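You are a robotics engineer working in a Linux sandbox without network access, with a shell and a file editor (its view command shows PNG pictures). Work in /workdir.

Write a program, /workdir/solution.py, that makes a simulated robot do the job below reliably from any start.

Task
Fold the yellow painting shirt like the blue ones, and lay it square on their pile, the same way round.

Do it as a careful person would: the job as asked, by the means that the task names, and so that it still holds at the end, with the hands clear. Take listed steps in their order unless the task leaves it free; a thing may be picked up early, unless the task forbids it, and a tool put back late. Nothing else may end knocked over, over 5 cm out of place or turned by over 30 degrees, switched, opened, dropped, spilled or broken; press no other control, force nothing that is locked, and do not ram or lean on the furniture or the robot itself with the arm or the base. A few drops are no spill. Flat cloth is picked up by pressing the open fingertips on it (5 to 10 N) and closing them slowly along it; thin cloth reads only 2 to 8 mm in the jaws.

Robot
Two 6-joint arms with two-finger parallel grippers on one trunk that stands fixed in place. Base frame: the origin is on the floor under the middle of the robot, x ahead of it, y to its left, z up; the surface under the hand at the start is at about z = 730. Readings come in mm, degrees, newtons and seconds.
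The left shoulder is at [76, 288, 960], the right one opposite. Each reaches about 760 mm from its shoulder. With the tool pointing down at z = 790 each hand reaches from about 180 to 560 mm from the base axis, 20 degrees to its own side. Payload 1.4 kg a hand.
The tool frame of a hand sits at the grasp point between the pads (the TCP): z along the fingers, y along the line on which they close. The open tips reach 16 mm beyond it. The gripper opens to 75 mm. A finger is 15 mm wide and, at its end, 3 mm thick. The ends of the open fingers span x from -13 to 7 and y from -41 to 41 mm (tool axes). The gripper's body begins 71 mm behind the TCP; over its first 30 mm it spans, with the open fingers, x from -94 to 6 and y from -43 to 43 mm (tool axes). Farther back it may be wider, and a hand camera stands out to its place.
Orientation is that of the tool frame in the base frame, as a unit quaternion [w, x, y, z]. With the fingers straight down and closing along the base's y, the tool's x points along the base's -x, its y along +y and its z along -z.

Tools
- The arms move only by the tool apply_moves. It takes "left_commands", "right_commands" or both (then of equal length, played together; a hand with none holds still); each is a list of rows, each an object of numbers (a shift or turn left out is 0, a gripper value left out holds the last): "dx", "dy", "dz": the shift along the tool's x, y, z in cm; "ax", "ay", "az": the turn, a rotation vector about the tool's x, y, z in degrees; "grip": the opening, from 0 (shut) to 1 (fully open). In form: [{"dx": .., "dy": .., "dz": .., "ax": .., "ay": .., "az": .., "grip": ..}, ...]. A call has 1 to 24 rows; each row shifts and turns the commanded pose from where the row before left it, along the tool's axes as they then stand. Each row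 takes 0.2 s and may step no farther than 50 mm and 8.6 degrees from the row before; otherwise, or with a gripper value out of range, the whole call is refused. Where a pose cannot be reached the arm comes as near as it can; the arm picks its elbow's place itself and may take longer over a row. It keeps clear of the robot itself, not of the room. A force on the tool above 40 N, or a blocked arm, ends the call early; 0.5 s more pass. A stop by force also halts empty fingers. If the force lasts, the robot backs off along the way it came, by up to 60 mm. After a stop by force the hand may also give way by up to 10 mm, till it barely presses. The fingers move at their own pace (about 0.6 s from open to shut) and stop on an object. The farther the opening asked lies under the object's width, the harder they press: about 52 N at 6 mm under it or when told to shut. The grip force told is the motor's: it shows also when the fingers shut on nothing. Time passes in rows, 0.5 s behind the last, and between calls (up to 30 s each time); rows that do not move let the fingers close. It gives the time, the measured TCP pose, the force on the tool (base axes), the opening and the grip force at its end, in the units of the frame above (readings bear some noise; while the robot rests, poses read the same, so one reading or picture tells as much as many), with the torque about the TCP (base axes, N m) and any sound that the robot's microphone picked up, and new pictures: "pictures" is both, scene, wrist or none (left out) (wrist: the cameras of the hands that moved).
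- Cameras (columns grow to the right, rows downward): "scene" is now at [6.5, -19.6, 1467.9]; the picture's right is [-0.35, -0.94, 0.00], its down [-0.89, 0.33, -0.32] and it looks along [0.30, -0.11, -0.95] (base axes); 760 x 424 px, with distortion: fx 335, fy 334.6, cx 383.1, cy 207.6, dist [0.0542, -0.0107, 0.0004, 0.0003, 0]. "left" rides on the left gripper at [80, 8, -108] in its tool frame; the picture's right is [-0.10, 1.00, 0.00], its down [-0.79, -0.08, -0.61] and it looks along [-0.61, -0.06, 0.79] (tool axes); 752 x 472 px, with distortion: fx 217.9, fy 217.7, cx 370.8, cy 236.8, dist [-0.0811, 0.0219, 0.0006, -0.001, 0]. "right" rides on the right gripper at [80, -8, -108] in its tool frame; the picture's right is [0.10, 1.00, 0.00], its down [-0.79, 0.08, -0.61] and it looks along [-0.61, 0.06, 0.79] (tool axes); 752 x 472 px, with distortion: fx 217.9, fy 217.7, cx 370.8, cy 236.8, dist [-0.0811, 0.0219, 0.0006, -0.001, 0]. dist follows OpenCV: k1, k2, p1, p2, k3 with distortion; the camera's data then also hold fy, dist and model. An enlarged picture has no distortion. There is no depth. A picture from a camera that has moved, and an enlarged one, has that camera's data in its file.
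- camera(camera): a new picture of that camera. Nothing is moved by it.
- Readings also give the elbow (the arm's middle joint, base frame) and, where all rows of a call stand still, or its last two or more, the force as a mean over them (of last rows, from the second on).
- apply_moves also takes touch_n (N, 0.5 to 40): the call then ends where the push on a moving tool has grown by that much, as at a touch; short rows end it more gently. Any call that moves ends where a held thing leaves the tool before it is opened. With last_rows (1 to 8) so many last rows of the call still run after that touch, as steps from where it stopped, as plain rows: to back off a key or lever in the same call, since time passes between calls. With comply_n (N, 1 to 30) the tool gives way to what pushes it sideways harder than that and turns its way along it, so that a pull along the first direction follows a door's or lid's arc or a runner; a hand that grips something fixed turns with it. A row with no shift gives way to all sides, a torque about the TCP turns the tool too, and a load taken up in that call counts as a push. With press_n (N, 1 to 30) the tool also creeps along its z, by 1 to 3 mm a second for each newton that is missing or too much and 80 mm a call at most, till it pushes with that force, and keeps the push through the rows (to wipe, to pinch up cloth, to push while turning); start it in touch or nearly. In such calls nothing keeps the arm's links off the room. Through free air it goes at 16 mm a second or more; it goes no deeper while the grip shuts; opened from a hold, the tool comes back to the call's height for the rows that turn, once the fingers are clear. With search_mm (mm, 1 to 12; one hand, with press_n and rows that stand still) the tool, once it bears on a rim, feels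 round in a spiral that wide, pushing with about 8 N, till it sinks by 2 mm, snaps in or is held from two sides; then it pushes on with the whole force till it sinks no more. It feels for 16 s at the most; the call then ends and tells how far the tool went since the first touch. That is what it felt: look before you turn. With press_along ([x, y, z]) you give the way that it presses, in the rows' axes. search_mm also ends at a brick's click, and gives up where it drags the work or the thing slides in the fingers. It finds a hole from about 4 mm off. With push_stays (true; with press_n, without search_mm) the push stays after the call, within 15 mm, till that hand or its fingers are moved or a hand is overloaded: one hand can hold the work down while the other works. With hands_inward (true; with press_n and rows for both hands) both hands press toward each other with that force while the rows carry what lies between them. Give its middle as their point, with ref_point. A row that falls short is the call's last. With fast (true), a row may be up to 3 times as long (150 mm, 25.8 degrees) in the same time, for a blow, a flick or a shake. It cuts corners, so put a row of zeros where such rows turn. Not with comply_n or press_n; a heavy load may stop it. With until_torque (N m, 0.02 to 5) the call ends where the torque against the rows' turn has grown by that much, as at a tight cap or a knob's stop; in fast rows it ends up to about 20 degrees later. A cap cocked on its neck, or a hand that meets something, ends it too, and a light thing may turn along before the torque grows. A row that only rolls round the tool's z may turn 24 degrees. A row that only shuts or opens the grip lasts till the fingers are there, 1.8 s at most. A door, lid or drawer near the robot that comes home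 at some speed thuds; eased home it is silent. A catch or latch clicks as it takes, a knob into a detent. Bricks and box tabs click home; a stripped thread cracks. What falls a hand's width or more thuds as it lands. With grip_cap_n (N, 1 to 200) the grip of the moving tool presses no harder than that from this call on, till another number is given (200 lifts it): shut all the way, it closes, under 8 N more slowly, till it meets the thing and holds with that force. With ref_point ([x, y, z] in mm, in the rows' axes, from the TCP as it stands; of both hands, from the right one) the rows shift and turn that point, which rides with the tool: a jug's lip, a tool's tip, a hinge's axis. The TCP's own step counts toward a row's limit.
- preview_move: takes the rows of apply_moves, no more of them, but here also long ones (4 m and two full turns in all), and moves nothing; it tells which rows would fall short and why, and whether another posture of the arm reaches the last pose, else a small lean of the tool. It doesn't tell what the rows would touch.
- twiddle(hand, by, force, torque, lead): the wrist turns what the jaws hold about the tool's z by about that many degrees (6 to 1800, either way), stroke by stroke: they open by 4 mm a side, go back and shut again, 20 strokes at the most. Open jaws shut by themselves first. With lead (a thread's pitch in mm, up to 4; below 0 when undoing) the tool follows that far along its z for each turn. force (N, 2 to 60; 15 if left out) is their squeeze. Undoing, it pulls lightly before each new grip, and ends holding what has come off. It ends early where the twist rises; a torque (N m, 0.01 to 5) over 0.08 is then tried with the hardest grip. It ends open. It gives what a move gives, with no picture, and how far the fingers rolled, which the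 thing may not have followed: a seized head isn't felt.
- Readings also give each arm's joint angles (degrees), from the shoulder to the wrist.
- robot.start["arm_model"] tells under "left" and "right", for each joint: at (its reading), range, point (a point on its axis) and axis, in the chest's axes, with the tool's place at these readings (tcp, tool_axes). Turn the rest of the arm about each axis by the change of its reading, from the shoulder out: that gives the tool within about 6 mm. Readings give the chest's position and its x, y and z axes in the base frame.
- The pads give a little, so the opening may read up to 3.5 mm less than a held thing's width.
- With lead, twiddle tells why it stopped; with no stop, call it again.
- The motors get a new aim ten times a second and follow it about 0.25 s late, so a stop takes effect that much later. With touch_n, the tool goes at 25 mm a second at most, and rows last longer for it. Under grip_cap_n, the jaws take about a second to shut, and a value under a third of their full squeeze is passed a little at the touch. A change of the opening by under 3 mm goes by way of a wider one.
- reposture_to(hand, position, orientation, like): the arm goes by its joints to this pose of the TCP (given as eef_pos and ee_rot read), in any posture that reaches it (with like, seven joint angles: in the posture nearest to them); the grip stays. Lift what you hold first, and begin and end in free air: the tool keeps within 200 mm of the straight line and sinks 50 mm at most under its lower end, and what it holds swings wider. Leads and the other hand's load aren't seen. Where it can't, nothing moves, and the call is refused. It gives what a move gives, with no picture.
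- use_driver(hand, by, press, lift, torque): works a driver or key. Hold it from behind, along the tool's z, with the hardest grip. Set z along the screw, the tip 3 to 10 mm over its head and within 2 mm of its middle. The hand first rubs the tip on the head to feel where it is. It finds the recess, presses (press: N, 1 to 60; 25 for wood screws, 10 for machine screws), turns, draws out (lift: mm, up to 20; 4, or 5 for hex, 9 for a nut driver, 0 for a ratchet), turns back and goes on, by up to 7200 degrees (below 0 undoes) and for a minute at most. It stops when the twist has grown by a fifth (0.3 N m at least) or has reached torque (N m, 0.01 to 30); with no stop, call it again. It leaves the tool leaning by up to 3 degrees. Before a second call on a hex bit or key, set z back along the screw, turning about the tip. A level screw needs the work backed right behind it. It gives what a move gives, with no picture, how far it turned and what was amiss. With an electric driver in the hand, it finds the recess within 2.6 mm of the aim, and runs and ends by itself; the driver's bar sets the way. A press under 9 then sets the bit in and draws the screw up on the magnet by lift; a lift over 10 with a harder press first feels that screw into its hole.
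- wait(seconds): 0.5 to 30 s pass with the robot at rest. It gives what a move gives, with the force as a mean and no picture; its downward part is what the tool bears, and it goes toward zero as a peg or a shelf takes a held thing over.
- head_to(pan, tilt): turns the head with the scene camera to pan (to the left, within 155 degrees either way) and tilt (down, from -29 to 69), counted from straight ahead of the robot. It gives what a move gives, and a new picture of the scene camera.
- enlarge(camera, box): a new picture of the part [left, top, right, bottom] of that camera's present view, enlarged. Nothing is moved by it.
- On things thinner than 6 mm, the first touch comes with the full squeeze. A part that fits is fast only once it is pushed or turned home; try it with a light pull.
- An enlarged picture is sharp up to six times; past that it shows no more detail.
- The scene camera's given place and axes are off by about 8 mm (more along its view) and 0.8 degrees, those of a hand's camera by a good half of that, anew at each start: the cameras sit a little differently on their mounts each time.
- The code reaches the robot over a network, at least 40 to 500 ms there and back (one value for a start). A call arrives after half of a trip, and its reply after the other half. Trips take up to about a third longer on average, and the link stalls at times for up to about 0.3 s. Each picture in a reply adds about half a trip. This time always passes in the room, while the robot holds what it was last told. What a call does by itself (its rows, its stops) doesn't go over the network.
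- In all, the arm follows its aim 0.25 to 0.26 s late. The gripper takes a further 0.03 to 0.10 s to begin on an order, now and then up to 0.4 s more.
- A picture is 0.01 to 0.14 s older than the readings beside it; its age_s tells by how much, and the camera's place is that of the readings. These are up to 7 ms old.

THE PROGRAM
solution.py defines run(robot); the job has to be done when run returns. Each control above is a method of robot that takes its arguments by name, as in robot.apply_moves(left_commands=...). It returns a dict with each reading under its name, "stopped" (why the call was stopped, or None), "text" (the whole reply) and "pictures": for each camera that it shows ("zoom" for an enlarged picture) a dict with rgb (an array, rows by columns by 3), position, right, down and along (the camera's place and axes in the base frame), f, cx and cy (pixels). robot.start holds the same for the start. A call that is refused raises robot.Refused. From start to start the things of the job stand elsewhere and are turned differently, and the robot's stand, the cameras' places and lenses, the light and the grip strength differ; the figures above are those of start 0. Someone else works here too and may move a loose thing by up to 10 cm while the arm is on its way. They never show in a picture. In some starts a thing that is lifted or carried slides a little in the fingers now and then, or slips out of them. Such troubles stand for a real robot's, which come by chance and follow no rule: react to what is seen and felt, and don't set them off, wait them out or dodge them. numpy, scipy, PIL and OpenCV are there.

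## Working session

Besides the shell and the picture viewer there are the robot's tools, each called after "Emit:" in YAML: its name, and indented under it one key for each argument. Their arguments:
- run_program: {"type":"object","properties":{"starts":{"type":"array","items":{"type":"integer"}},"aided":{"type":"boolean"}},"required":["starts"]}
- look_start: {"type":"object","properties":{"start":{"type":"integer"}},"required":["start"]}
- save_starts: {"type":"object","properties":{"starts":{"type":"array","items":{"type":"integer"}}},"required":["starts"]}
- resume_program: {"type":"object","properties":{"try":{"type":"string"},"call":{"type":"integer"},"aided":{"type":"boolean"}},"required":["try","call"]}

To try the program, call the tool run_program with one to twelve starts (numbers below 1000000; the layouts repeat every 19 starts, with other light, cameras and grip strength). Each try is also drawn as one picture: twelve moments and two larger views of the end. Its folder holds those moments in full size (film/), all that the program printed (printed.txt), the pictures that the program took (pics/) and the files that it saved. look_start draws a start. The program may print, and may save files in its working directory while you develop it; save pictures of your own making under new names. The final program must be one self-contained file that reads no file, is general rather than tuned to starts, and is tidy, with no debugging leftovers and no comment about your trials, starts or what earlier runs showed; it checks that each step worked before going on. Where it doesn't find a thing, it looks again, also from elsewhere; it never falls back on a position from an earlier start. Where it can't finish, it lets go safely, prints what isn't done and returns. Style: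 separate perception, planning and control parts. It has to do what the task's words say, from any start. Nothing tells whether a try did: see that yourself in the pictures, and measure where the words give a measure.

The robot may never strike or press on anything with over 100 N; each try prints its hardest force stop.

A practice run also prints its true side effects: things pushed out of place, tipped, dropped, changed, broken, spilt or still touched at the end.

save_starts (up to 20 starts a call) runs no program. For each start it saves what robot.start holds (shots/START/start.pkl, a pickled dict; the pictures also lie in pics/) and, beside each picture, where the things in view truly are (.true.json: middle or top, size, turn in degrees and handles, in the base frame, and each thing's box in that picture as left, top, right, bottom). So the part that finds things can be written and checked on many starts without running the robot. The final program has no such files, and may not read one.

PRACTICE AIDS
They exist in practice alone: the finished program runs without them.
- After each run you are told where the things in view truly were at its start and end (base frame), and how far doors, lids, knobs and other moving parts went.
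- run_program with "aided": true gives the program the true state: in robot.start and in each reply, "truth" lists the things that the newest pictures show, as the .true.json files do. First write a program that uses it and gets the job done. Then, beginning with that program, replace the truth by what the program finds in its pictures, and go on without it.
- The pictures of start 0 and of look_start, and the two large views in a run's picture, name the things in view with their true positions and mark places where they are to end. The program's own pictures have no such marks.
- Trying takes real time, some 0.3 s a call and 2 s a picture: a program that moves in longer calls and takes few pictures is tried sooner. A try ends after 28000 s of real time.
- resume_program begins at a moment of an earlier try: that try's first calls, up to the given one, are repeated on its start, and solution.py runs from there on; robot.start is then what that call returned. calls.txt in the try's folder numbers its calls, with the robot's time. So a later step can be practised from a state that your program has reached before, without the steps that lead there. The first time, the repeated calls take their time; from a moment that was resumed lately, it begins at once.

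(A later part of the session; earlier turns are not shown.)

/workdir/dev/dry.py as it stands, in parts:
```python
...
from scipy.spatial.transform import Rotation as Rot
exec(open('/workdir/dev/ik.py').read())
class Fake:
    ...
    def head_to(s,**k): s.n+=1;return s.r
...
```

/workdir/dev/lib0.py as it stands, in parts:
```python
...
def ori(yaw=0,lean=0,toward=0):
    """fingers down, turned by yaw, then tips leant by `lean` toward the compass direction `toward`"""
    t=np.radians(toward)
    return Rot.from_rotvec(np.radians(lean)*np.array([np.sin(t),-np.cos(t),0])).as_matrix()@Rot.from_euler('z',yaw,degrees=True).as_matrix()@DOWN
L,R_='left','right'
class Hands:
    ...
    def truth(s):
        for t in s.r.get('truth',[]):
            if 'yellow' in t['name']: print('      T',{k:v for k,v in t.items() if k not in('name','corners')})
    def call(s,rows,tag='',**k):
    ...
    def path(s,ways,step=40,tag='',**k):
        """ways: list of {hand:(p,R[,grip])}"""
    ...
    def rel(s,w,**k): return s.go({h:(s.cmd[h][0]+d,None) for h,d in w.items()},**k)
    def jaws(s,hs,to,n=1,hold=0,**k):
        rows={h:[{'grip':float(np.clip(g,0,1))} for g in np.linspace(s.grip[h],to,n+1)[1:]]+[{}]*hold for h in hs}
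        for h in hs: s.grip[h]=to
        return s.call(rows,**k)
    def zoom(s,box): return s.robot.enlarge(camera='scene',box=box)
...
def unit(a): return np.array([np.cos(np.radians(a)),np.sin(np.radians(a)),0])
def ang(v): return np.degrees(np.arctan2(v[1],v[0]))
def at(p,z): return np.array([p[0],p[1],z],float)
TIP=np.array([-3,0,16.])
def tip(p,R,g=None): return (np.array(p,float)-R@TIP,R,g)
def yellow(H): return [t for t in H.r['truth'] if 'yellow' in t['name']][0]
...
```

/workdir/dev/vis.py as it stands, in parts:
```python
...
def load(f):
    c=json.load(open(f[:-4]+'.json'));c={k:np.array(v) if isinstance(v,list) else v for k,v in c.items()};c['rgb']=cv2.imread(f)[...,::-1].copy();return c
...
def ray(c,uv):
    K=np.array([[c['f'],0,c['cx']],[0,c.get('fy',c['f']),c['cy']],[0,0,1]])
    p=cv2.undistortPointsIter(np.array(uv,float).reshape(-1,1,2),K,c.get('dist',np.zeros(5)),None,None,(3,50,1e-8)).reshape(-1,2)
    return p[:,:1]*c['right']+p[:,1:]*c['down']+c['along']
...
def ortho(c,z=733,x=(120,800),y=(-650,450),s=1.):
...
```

View /workdir/pics/m.png

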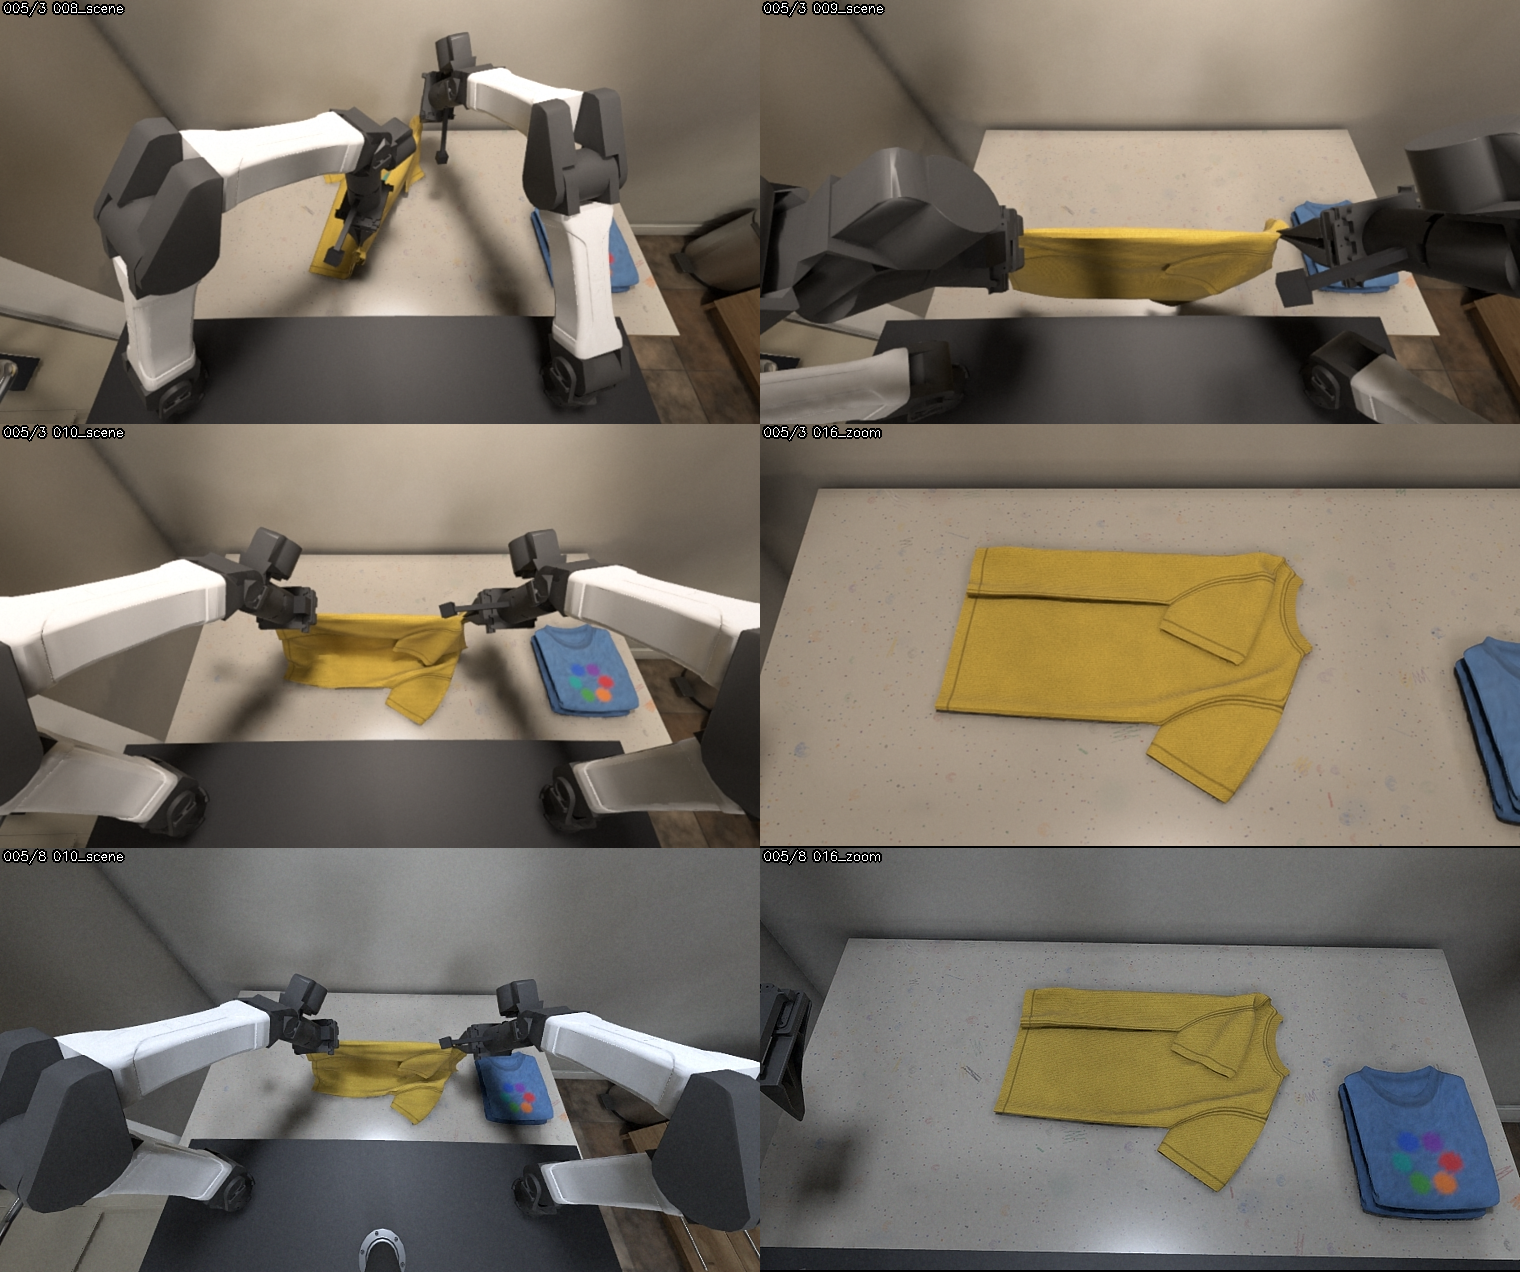

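```bash
cd /workdir; cat > dev/o.py <<'E'
import sys,os;sys.path.insert(0,'/workdir/dev')
from vis import *
# o.py cols x0 x1 y0 y1 scale z files
cols=int(sys.argv[1]);x0,x1,y0,y1,s,z=map(float,sys.argv[2:8]);out=[]
if os.path.exists('/workdir/pics/m.png'): os.remove('/workdir/pics/m.png')
for f in sys.argv[8:]:
    c=ortho(load(f),z,(x0,x1),(y0,y1),s);p=f.split('/');lab=p[1][:3]+'/'+p[1].split('start')[-1]+' '+p[-1][:-4]
    cv2.putText(c,lab,(3,12),0,.42,(0,0,0),3);cv2.putText(c,lab,(3,12),0,.42,(255,255,255),1);out.append(c)
while len(out)%cols: out.append(out[0]*0)
cv2.imwrite('/workdir/pics/m.png',np.vstack([np.hstack(out[i:i+cols]) for i in range(0,len(out),cols)]))
E
python3 dev/o.py 2 240 660 -280 280 0.8 735 runs/005_start{3,8}/pics/016_zoom.png
```

```text
(no output)
```

View /workdir/pics/m.png

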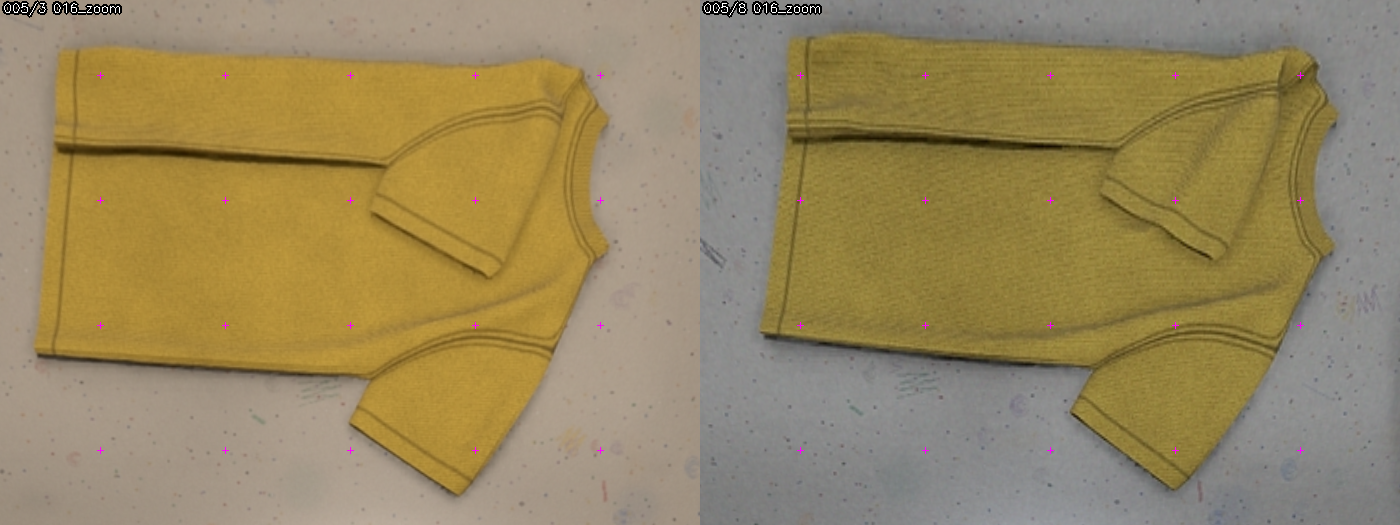

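```bash
cd /workdir; cat > dev/camerr.py <<'E'
import sys;sys.path.insert(0,'dev')
from vis import *
import pickle
from scipy.optimize import least_squares
from scipy.spatial import cKDTree
from scipy.spatial.transform import Rotation as Rot
np.set_printoptions(precision=1,suppress=True,linewidth=200)
half=np.array([(0,166.5),(268,165),(255,201),(345,253),(403,163),(436,70),(450,53),(438,30),(435,0)])
poly=np.vstack([half,half[-2::-1]*[1,-1]])
def outline(t):
    c=np.array(t['own_corners'])[:,:2];o=(c[0]+c[1])/2;u=np.array(t['neck'][:2])-o;u/=np.linalg.norm(u);v=np.array([-u[1],u[0]])
    P=o+poly[:,:1]*u+poly[:,1:]*v
    return np.vstack([np.linspace(a,b,int(np.linalg.norm(a-b)*2)) for a,b in zip(P,np.roll(P,-1,0))]),o,u
def fit(c,O):
    hsv=cv2.cvtColor(cv2.GaussianBlur(c['rgb'],(3,3),0),cv2.COLOR_RGB2HSV);m=((hsv[...,1]>110)&(abs(hsv[...,0]-25.)<9)&(hsv[...,2]>50)).astype(np.uint8)
    k=max(cv2.findContours(m,0,1)[0],key=cv2.contourArea)[:,0]
    dark=cv2.dilate(((hsv[...,2]<100)&(m==0)&(cv2.dilate(m,np.ones((5,5)))==0)).astype(np.uint8),np.ones((9,9)))
    k=k[(dark[k[:,1],k[:,0]]==0)&(k.min(1)>2)&(k[:,0]<m.shape[1]-3)]
    d=ray(c,k);T=cKDTree(O)
    def pts(x,d):
        dd=Rot.from_rotvec(x[3:],degrees=True).apply(d);p=c['position']+x[:3];return (p+dd*((733-p[2])/dd[:,2:]))[:,:2]
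    x=np.zeros(6)
    for fs in (15,4,1.5): r=least_squares(lambda x:np.r_[T.query(pts(x,d))[0],x[:3]/4,x[3:]/2],x,loss='cauchy',f_scale=fs);x=r.x
    return x,np.median(r.fun[:-6]),len(k),pts
if __name__=='__main__':
  for i in range(19):
    s=pickle.load(open(f'shots/{i}/start.pkl','rb'));t=[t for t in json.load(open(f'shots/{i}/pics/000_scene.true.json'))['things'] if 'yellow' in t['name']][0]
    O,o,u=outline(t);out=[]
    for cam in ('scene','left','right'):
        c=s['pictures'][cam];x,res,n,pts=fit(c,O)
        if cam=='scene':
            p=np.r_[o+u*200,733];out.append('S %s r%.1f'%(pts(x,(p-c['position'])[None])[0]-p[:2],res))
        else:
            tcp=np.array(s[cam+'_eef_pos']);e=c['position']+x[:3]+Rot.from_rotvec(x[3:],degrees=True).apply(tcp-c['position'])-tcp
            out.append('%s tip%s rot%s r%.1f'%(cam[0],e,x[3:],res))
    print(i,*out)
E
python3 dev/camerr.py
```

```text
0 S [-5.6  8.7] r0.8 l tip[-4.   3.3  2. ] rot[1.6 0.9 3.7] r0.5 r tip[-3.  10.9  6.5] rot[ 2.  -1.8 -2.9] r0.5
1 S [15.9  7.2] r1.2 l tip[-1.7  0.2  5.3] rot[1.5 2.7 3.2] r0.8 r tip[ -2.  -15.1   4.6] rot[-1.8  2.4 -0. ] r0.6
2 S [-3.8  8. ] r0.9 l tip[-6.1  4.8  3.6] rot[ 2.3 -2.  -3.5] r0.7 r tip[-5.5 -2.4  9.6] rot[-0.9  0.5 -4.3] r0.5
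3 S [  4.5 -15.2] r1.3 l tip[-10.6  -3.6   1.6] rot[ 0.5 -1.1 -1.9] r0.6 r tip[-4.4 -2.1 11.1] rot[-0.4 -0.3 -1.4] r0.7
4 S [ 3.8 -0.1] r0.8 l tip[-8.   0.3  2.4] rot[-1.2 -0.7 -2.5] r0.6 r tip[  3.8 -16.7   7.3] rot[-1.4  1.8  0.3] r0.7
5 S [ 0.6 -6.9] r1.2 l tip[-6.2 -0.7  8.2] rot[ 1.3 -2.3  0.2] r0.6 r tip[ 9.9 -7.9 -2.1] rot[-3.   0.9  0.2] r0.7
6 S [12.2 -0.2] r0.9 l tip[-4.6  2.   4.9] rot[ 2.6  0.7 -2.7] r0.8 r tip[-16.5  13.   17.2] rot[ 2.7 -3.9 -1.8] r0.9
7 S [14.   3.8] r1.0 l tip[ 7.5 -2.6 -7.7] rot[-2.5  1.1 -1.4] r0.6 r tip[-9.3 25.4  2. ] rot[ 5.2 -7.6  0.2] r0.7
8 S [-1.9  3.6] r1.4 l tip[-6.5  4.2  7. ] rot[-1.7 -0.6  2.3] r0.6 r tip[-6.1 13.  -4.3] rot[0.7 0.1 0. ] r0.7
9 S [  5.1 -13.3] r0.9 l tip[-5.3  0.7  9.9] rot[-1.5  0.4  1.1] r0.7 r tip[-0.8 -5.2  8.4] rot[-1.8  0.9  0.8] r0.8
10 S [0.2 2.2] r0.9 l tip[ 1.5  0.8 -0.7] rot[-2.7 -1.9  0.9] r0.6 r tip[ -0.8 -11.9  13.1] rot[-3.8  1.4 -1.2] r0.8
11 S [ 9.3 -0.2] r0.7 l tip[-2.   2.2  3.5] rot[ 0.6  0.8 -0.2] r0.8 r tip[-1.9  4.  -0.2] rot[ 0.4 -2.2 -2.9] r0.5
12 S [-19.5   4.6] r0.7 l tip[-8.4 -4.1  4.4] rot[ 0.5 -0.6  0. ] r0.8 r tip[3.7 3.3 5.1] rot[-0.4 -1.4  1.1] r0.5
13 S [-4.4 14. ] r1.0 l tip[-1.   6.2  8.6] rot[2.9 0.4 2.7] r0.6 r tip[-6.8  0.4  4. ] rot[0.4 0.  1.8] r0.9
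14 S [-1.5 -3.5] r0.9 l tip[3.2 5.6 6. ] rot[0.4 5.1 3.7] r0.7 r tip[ 2.3 -3.3  7.5] rot[-3.  -0.1  4.3] r0.7
15 S [ 135.3 -258.3] r0.0 l tip[ 5.7  5.  -9.4] rot[ 3.6 -0.6  1. ] r0.6 r tip[-9.4 -0.4 18.4] rot[-1.5  0.3 -3.5] r0.5
16 S [  9.4 -13.9] r0.7 l tip[-8.8  1.5 10.4] rot[-0.8 -1.6 -0.2] r0.8 r tip[-0.3 -2.3  4.3] rot[-3.6 -1.8  1.8] r0.7
17 S [6.8 7.1] r0.7 l tip[-7.5  4.8  9. ] rot[ 3.2 -0.1 -0.8] r0.8 r tip[ 0.9  3.8 -3.7] rot[-1.2 -1.   2.2] r0.6
18 S [22.5 -2.4] r1.4 l tip[-5.8 -9.8  1.6] rot[-4.1 -2.3 -1.2] r0.6 r tip[ 0.6 -2.9  2.9] rot[-1.7  0.2 -4.2] r1.0
```

```bash
cd /workdir; cat > dev/plan0.py <<'E'
BASE={'left':np.array([60.,300,960]),'right':np.array([60.,-300,960])}
L1=264.;L2=np.hypot(245,60);A2=np.arctan2(60,245)
TOOL=np.array([[-12,28,-86,20],[-12,-28,-86,20],[-76,28,-86,20],[-76,-28,-86,20],[-44,0,-125,33],[-44,0,-166,36],[35,0,-115,12],[87,0,-117,27]],float)
def arm(h,tipp,R):
    p=tipp-R@TIP;W=p-166.3*R[:,:,2]-44*R[:,:,0];d=W-BASE[h];rad=np.hypot(d[:,0],d[:,1])
    e=np.c_[d[:,:2]/rad[:,None],0*rad];n=np.c_[-e[:,1],e[:,0],0*rad];up=np.array([0,0,1.]);z=R[:,:,2]
    dot=lambda a,b:(a*b).sum(-1)
    th=np.arctan2(-z[:,2],dot(z,e));q5=np.arcsin(np.clip(dot(z,n),-1,1))
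    ax5=e*np.sin(th)[:,None]+up*np.cos(th)[:,None];q6=np.arctan2(dot(R[:,:,1],ax5),-dot(R[:,:,0],ax5))
    r=rad-20-74*np.cos(th);v=d[:,2]+74*np.sin(th);D0=np.hypot(r,v);D=np.clip(D0,20,L1+L2-.01)
    q2=np.arctan2(r,v)-np.arccos((L1**2+D**2-L2**2)/(2*L1*D));bend=np.pi-np.arccos((L1**2+L2**2-D**2)/(2*L1*L2));q3=bend+A2;q4=th-(q2+q3-np.pi/2)
    q2d,q3,q4,q5,q6,bend=np.degrees([q2,q3,q4,q5,q6,bend])
    m=np.min([q2d+88,118-q2d,175-q3,(bend-10)/2-np.abs(D0-D)/3,88-abs(q4),88-abs(q5),118-abs(q6)],0)
    sh=BASE[h]+20*e;el=sh+L1*(e*np.sin(q2)[:,None]+up*np.cos(q2)[:,None]);j4=sh+e*r[:,None]+up*v[:,None]
    C=np.concatenate([p[:,None]+np.einsum('nij,kj->nki',R,TOOL[:,:3]),np.stack([(sh+el)/2,*[el+(j4-el)*f for f in (0,.25,.5,.75,1)],W,W+45*ax5],1)],1)
    return m,C
RAD=np.r_[TOOL[:,3],40,55,50,45,40,48,48,40]
LEANS=np.array([(a,b) for a in range(-44,61,4) for b in range(-56,57,4) if np.hypot(a,b)<=61],float)
def lean_R(l,yaw): return Rot.from_rotvec(np.c_[l[:,1],-l[:,0],0*l[:,0]],degrees=True).as_matrix()@ori(yaw)
def pen(x,soft,scale): return (np.maximum(soft-x,0)/scale)**2*100
def plan(H,keys):
    """keys: list of {hand: dict(p,yaw,level,lean)}"""
    hs=sorted(keys[0]);cand={}
    for h in hs:
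        cand[h]=[]
        for k in keys:
            k=k[h];t=np.radians(k['yaw']);l=LEANS@np.array([[np.cos(t),np.sin(t)],[-np.sin(t),np.cos(t)]]);R=lean_R(l,k['yaw']);m,C=arm(h,np.array(k['p'],float),R)
            slab=(np.linalg.norm(np.maximum(np.maximum([-60,-400,868]-C,C-[160,400,893]),0),axis=2)-RAD).min(1)
            c=pen(m,12,2)+pen(slab,25,5)+pen((C[...,2]-RAD).min(1)-730,25,5)+pen(480-(C[...,1]+RAD).max(1),20,10)
            c+=.2*((l-k.get('lean',(0,0)))**2).sum(1)*k.get('w',1)+(8*LEANS[:,1]**2 if k.get('level') else 0)
            cand[h].append((l,R,C,c))
    body={h:[arm(h,H.cmd[h][0]+H.cmd[h][1]@TIP,H.cmd[h][1][None])[1][0]]*len(keys) for h in B if h not in hs};out={}
    for h in hs+hs if len(hs)>1 else hs:
        o=L if h==R_ else R_;z=H.cmd[h][1][:,2];prev=z[None,:2]*np.degrees(np.arccos(min(1,-z[2])))/max(np.hypot(*z[:2]),1e-9);tot=np.zeros(1);back=[]
        for i,(l,R,C,c) in enumerate(cand[h]):
            if o in body: c=c+pen((np.linalg.norm(C[:,:,None]-body[o][i],axis=3)-RAD[:,None]-RAD).min((1,2)),25,6)
            t=tot[None]+.3*((l[:,None]-prev[None])**2).sum(2);back.append(t.argmin(1));tot=t.min(1)+c;prev=l
        j=tot.argmin();ids=[]
        for b in back[::-1]: ids.append(j);j=b[j]
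        ids=ids[::-1];body[h]=[c[2][j] for c,j in zip(cand[h],ids)];out[h]=[c[1][j] for c,j in zip(cand[h],ids)];H.leans=getattr(H,'leans',{});H.leans[h]=np.array([c[0][j] for c,j in zip(cand[h],ids)])
    return [{h:tip(k[h]['p'],out[h][i],k[h].get('g')) for h in hs} for i,k in enumerate(keys)]
def K(p,z,yaw,**k): return dict(p=at(p,z),yaw=yaw,**k)
def tippos(H,h): return H.cmd[h][0]+H.cmd[h][1]@TIP
def yawof(R):
    z=R[:,2];ax=np.cross(z,[0,0,-1]);s=np.linalg.norm(ax);Q=Rot.from_rotvec(ax/max(s,1e-9)*np.arctan2(s,-z[2])).as_matrix()@R;return ang(-Q[:,0])
def travel(H,t,z=840,**kw):
    keys=[]
    for f in (0,.25,.5,.75,1):
        keys.append({h:K(tippos(H,h)*(1-f)+k['p']*f,max(z,tippos(H,h)[2]*(1-f)+k['p'][2]*f),yawof(H.cmd[h][1])*(1-f)+k['yaw']*f,g=k.get('g')) for h,k in t.items()})
    return H.path(plan(H,keys[1:-1]+[t]),step=48,**kw)
def pinch2(H,t,opening=.5,z=732,depth=10,pic=None):
    travel(H,{h:K(p,z+45,yaw,level=1,g=opening) for h,(p,yaw) in t.items()},tag='travel')
    w=plan(H,[{h:K(p,z+15,yaw,level=1) for h,(p,yaw) in t.items()}]);print('lean',H.leans)
    H.path(w+[{h:tip(at(p,z-depth),w[0][h][1]) for h,(p,yaw) in t.items()}],step=12,tag='press',pictures=pic)
    for k in range(4):
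        r=H.call({h:[{'grip':0},{}] for h in t},tag='close',pictures=pic)
        if not r['stopped'] and all(r[h+'_finger_force']>25 for h in t): break
    for h in t: H.grip[h]=0
def park2(H,**k): travel(H,{L:K([270,360],965,0,g=.5),R_:K([160,-540],965,-60,g=.5)},z=860,tag='park',**k)
E
cat > dev/e3.py <<'E'
def run(robot):
    H=Hands(robot)
    y=yellow(H);c=np.array(y['own_corners']);o=at((c[0]+c[1])/2,0);a=ang(np.array(y['neck'])-o);u=unit(a);v=unit(a+90)
    pile=[t for t in H.r['truth'] if 'folded' in t['name']][0]['centre']
    var={261:0,225:1,201:2,226:3,220:4,184:5}[int(c[0][0])]
    two=var%2;edge=(12,12,25,25,12,12)[var]
    robot.head_to(pan=-8,tilt=60)
    def look():
        park2(H);H.truth();f=robot.start['pictures']['scene']['f'];H.zoom([int(380-.55*f),int(207-.26*f),int(380+.55*f),int(207+.34*f)])
    pl=o+u*25-v*100;pr=o+u*398-v*100;ln=373;m=(pl+pr)/2
    pinch2(H,{L:(pl,a+15),R_:(pr,a+20)})
    def bar(c,z,al,tw,**k): return {L:K(at(c,0)-unit(al)*ln/2,z,al+tw*.75,**k),R_:K(at(c,0)+unit(al)*ln/2,z,al+tw,**k)}
    H.path(plan(H,[bar(m+[0,15,0],790,a-4,20),bar(m+[0,40,0],880,a-22,20),bar([380,0],1000,-45,20),bar([300,0],1100,-80,15),bar([215,0],1100,-90,15)]),step=30,tag='up');H.truth()
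    H.path(plan(H,[bar([215,0],1075,-90,15),bar([300,0],992,-90,10),bar([400,0],900,-90,5),bar([545,0],765,-90,0),bar([585,0],745,-90,0)]),step=24,tag='lay')
    H.jaws(B,.4,tag='open');H.rel({h:[-10,0,70] for h in B},step=35,tag='off');H.truth()
    # fold 2
    y=yellow(H);c=np.array(y['own_corners']);neck=np.array(y['neck'])
    if not hasattr(robot,'twiddle'): c=np.array([[368,229,0],[530,210,0],[440,-135,0],[262,-110,0.]]);neck=np.array([498,-208,0.])
    a=-92;u=unit(a);w=unit(a+90)
    hem=at(c[0],0);cuff=at(c[3],0)
    pl=hem+u*22+w*edge;pr=cuff+unit(25)*(edge+14)
    pinch2(H,{L:(pl,-90),R_:(pr,-70)},pic='wrist')
    far=np.array([603,0,0]);flap={h:(far-p)@w-180 for h,p in ((L,pl),(R_,pr))};print('flap',flap)
    back=110 if var<4 else 60
    hinge={L:pl+w*(flap[L]-back),R_:pr+w*(flap[R_]-back)+u*8};rad={h:flap[h]-18 for h in B};yaw={L:-90,R_:-70}
    def arc(t,dz=0,dr=0): return {h:K(hinge[h]-w*(rad[h]+dr)*np.cos(np.radians(t)),738+dz+rad[h]*np.sin(np.radians(t))*.85,yaw[h]) for h in B}
    k0={h:K(k['p']+w*back,k['p'][2],k['yaw']) for h,k in arc(35).items()}
    H.path(plan(H,[k0,arc(45)]),step=20,tag='pull',pictures='scene');H.truth()
    H.path(plan(H,[arc(t) for t in (70,95,120,145)]+[arc(180,12)]),step=20,tag='fold2',pictures='both');H.truth()
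    H.jaws(B,.4,tag='open');H.rel({h:[15,0,70] for h in B},step=25,tag='off');look()
    y=yellow(H);c=np.array(y['own_corners']);neck=at(y['neck'],0)
    if not hasattr(robot,'twiddle'): c=np.array([[498-back,229,0],[530-back,210,0]]);neck=np.array([498-back,-208,0.])
    hem=at((c[0]+c[1])/2,0);a=ang(neck-hem);u=unit(a);w=unit(a+90);print('strip',hem,a)
    if two: t={L:(hem+u*edge+w*58,a+90),R_:(hem+u*edge-w*58,a+90)}
    else: t={L:(hem+u*edge,a+90)}
    pinch2(H,t,z=734,pic='wrist')
    half=208-edge;rad=half-18
    keys=[{h:K(p+u*(half-rad*np.cos(np.radians(q))),742+rad*np.sin(np.radians(q))*.65+q/180*18,yw) for h,(p,yw) in t.items()} for q in (25,50,75,100,125,150,180)]
    H.path(plan(H,keys[:4]),step=22,tag='fold3a',pictures='both');print(H.leans)
    H.path(plan(H,keys[4:]),step=22,tag='fold3b');print(H.leans)
    H.jaws(list(t),.4,tag='open');H.rel({h:u*10+[0,0,70] for h in t},step=25,tag='off');look()
    y=yellow(H)
    if hasattr(robot,'twiddle'): neck=at(y['neck'],0)
    sp=neck-u*(222-edge-5)
    pinch2(H,{R_:(sp,a+90)},opening=.7,z=734,pic='wrist')
    x0=pile[0]-115;py=pile[1]
    H.path(plan(H,[{R_:k} for k in (K(sp+u*15,800,a+90),K(sp+u*60,890,a+80),K(sp+u*150,1000,a+60))]),step=25,tag='lift',pictures='both');H.truth()
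    H.path(plan(H,[{R_:k} for k in (K([x0+230,(py+sp[1]-150)/2],1005,-60),K([x0+215,py],1005,-90))]),step=25,tag='carry',pictures='both');H.truth()
    H.path(plan(H,[{R_:k} for k in (K([x0+215,py],965,-90),K([x0+150,py],890,-90),K([x0+80,py],825,-90),K([x0+25,py],795,-90))]),step=18,tag='place',pictures='both');H.truth()
    H.jaws([R_],.5,tag='open');H.rel({R_:[0,0,70]},step=25,tag='off');look()
E
cat dev/lib0.py dev/plan0.py dev/e3.py > solution.py; python3 dev/dry.py 3 8 4 11 6 15
```

```text
== start 3
   !! call 35 rows 3 ikl 7@2 ([383.0, -172.0, 844.0], [-52.0, 67.0, 32.0, 60.0, -1.0, -50.0])
   t 91 calls 50
== start 8
   !! call 26 rows 20 slabr -12@16 [308.  98. 827.] arms 1@18 
   !! call 27 rows 6 tabr -0@5 
   !! call 28 rows 2 tabr -0@0 
   !! call 29 rows 2 tabr -0@0 
   !! call 30 rows 2 tabr -0@0 
   !! call 31 rows 2 tabr -0@0 
   !! call 32 rows 17 arms -17@2 
   !! call 35 rows 3 ikl 6@2 ([439.0, -173.0, 843.0], [-48.0, 69.0, 31.0, 51.0, 1.0, -46.0])
   t 95 calls 50
== start 4
   !! call 35 rows 3 ikl -1@2 ([384.0, -160.0, 845.0], [-52.0, 71.0, 25.0, 67.0, 1.0, -50.0])
   t 90 calls 50
== start 11
   !! call 26 rows 19 slabr -13@15 [307.  87. 827.] arms 1@17 
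   !! call 27 rows 6 tabr 0@5 
   !! call 28 rows 2 tabr 0@0 
   !! call 29 rows 2 tabr 0@0 
   !! call 30 rows 2 tabr 0@0 
   !! call 31 rows 2 tabr 0@0 
   !! call 32 rows 18 arms -20@2 
   !! call 35 rows 3 ikl -0@2 ([441.0, -160.0, 844.0], [-47.0, 72.0, 25.0, 58.0, -3.0, -45.0])
   t 93 calls 50
== start 6
   !! call 8 rows 24 slabl 5@0 [ 216. -117.  760.]
   t 90 calls 50
== start 15
   !! call 3 rows 6 tabl 3@5 
   !! call 4 rows 2 tabl 3@0 
   !! call 5 rows 2 tabl 3@0 
   !! call 6 rows 2 tabl 3@0 
   !! call 7 rows 2 tabl 3@0 
   !! call 27 rows 6 tabr -11@5 
   !! call 28 rows 2 tabr -11@0 
   !! call 29 rows 2 tabr -11@0 
   !! call 30 rows 2 tabr -11@0 
   !! call 31 rows 2 tabr -11@0 
   !! call 32 rows 16 arms 5@1 
   t 93 calls 50
```

```bash
cd /workdir; sed -i 's/if two: t={L:(hem+u\*edge+w\*58,a+90),R_:(hem+u\*edge-w\*58,a+90)}/if two: t={L:(hem+u*edge,a)}/; s/pinch2(H,t,z=734,pic/pinch2(H,t,z=734,opening=.95 if two else .5,pic/; s/184:5/263:5/' dev/e3.py; cat dev/lib0.py dev/plan0.py dev/e3.py > solution.py; python3 dev/dry.py 8 11 18
```

```text
== start 8
   !! call 35 rows 3 ikl 1@2 ([387.0, -168.0, 844.0], [-56.0, 70.0, 27.0, 63.0, -5.0, 35.0])
   t 92 calls 50
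== start 11
   !! call 35 rows 3 ikl 4@2 ([386.0, -157.0, 844.0], [-59.0, 69.0, 29.0, 63.0, 7.0, 34.0])
   t 91 calls 50
== start 18
   !! call 2 rows 11 ikl 7@0 ([253.0, 94.0, 999.0], [-41.0, 9.0, 90.0, 81.0, 0.0, -42.0])
   !! call 35 rows 3 ikl 8@2 ([434.0, -168.0, 843.0], [-55.0, 68.0, 34.0, 50.0, 4.0, 38.0])
   t 91 calls 50
```

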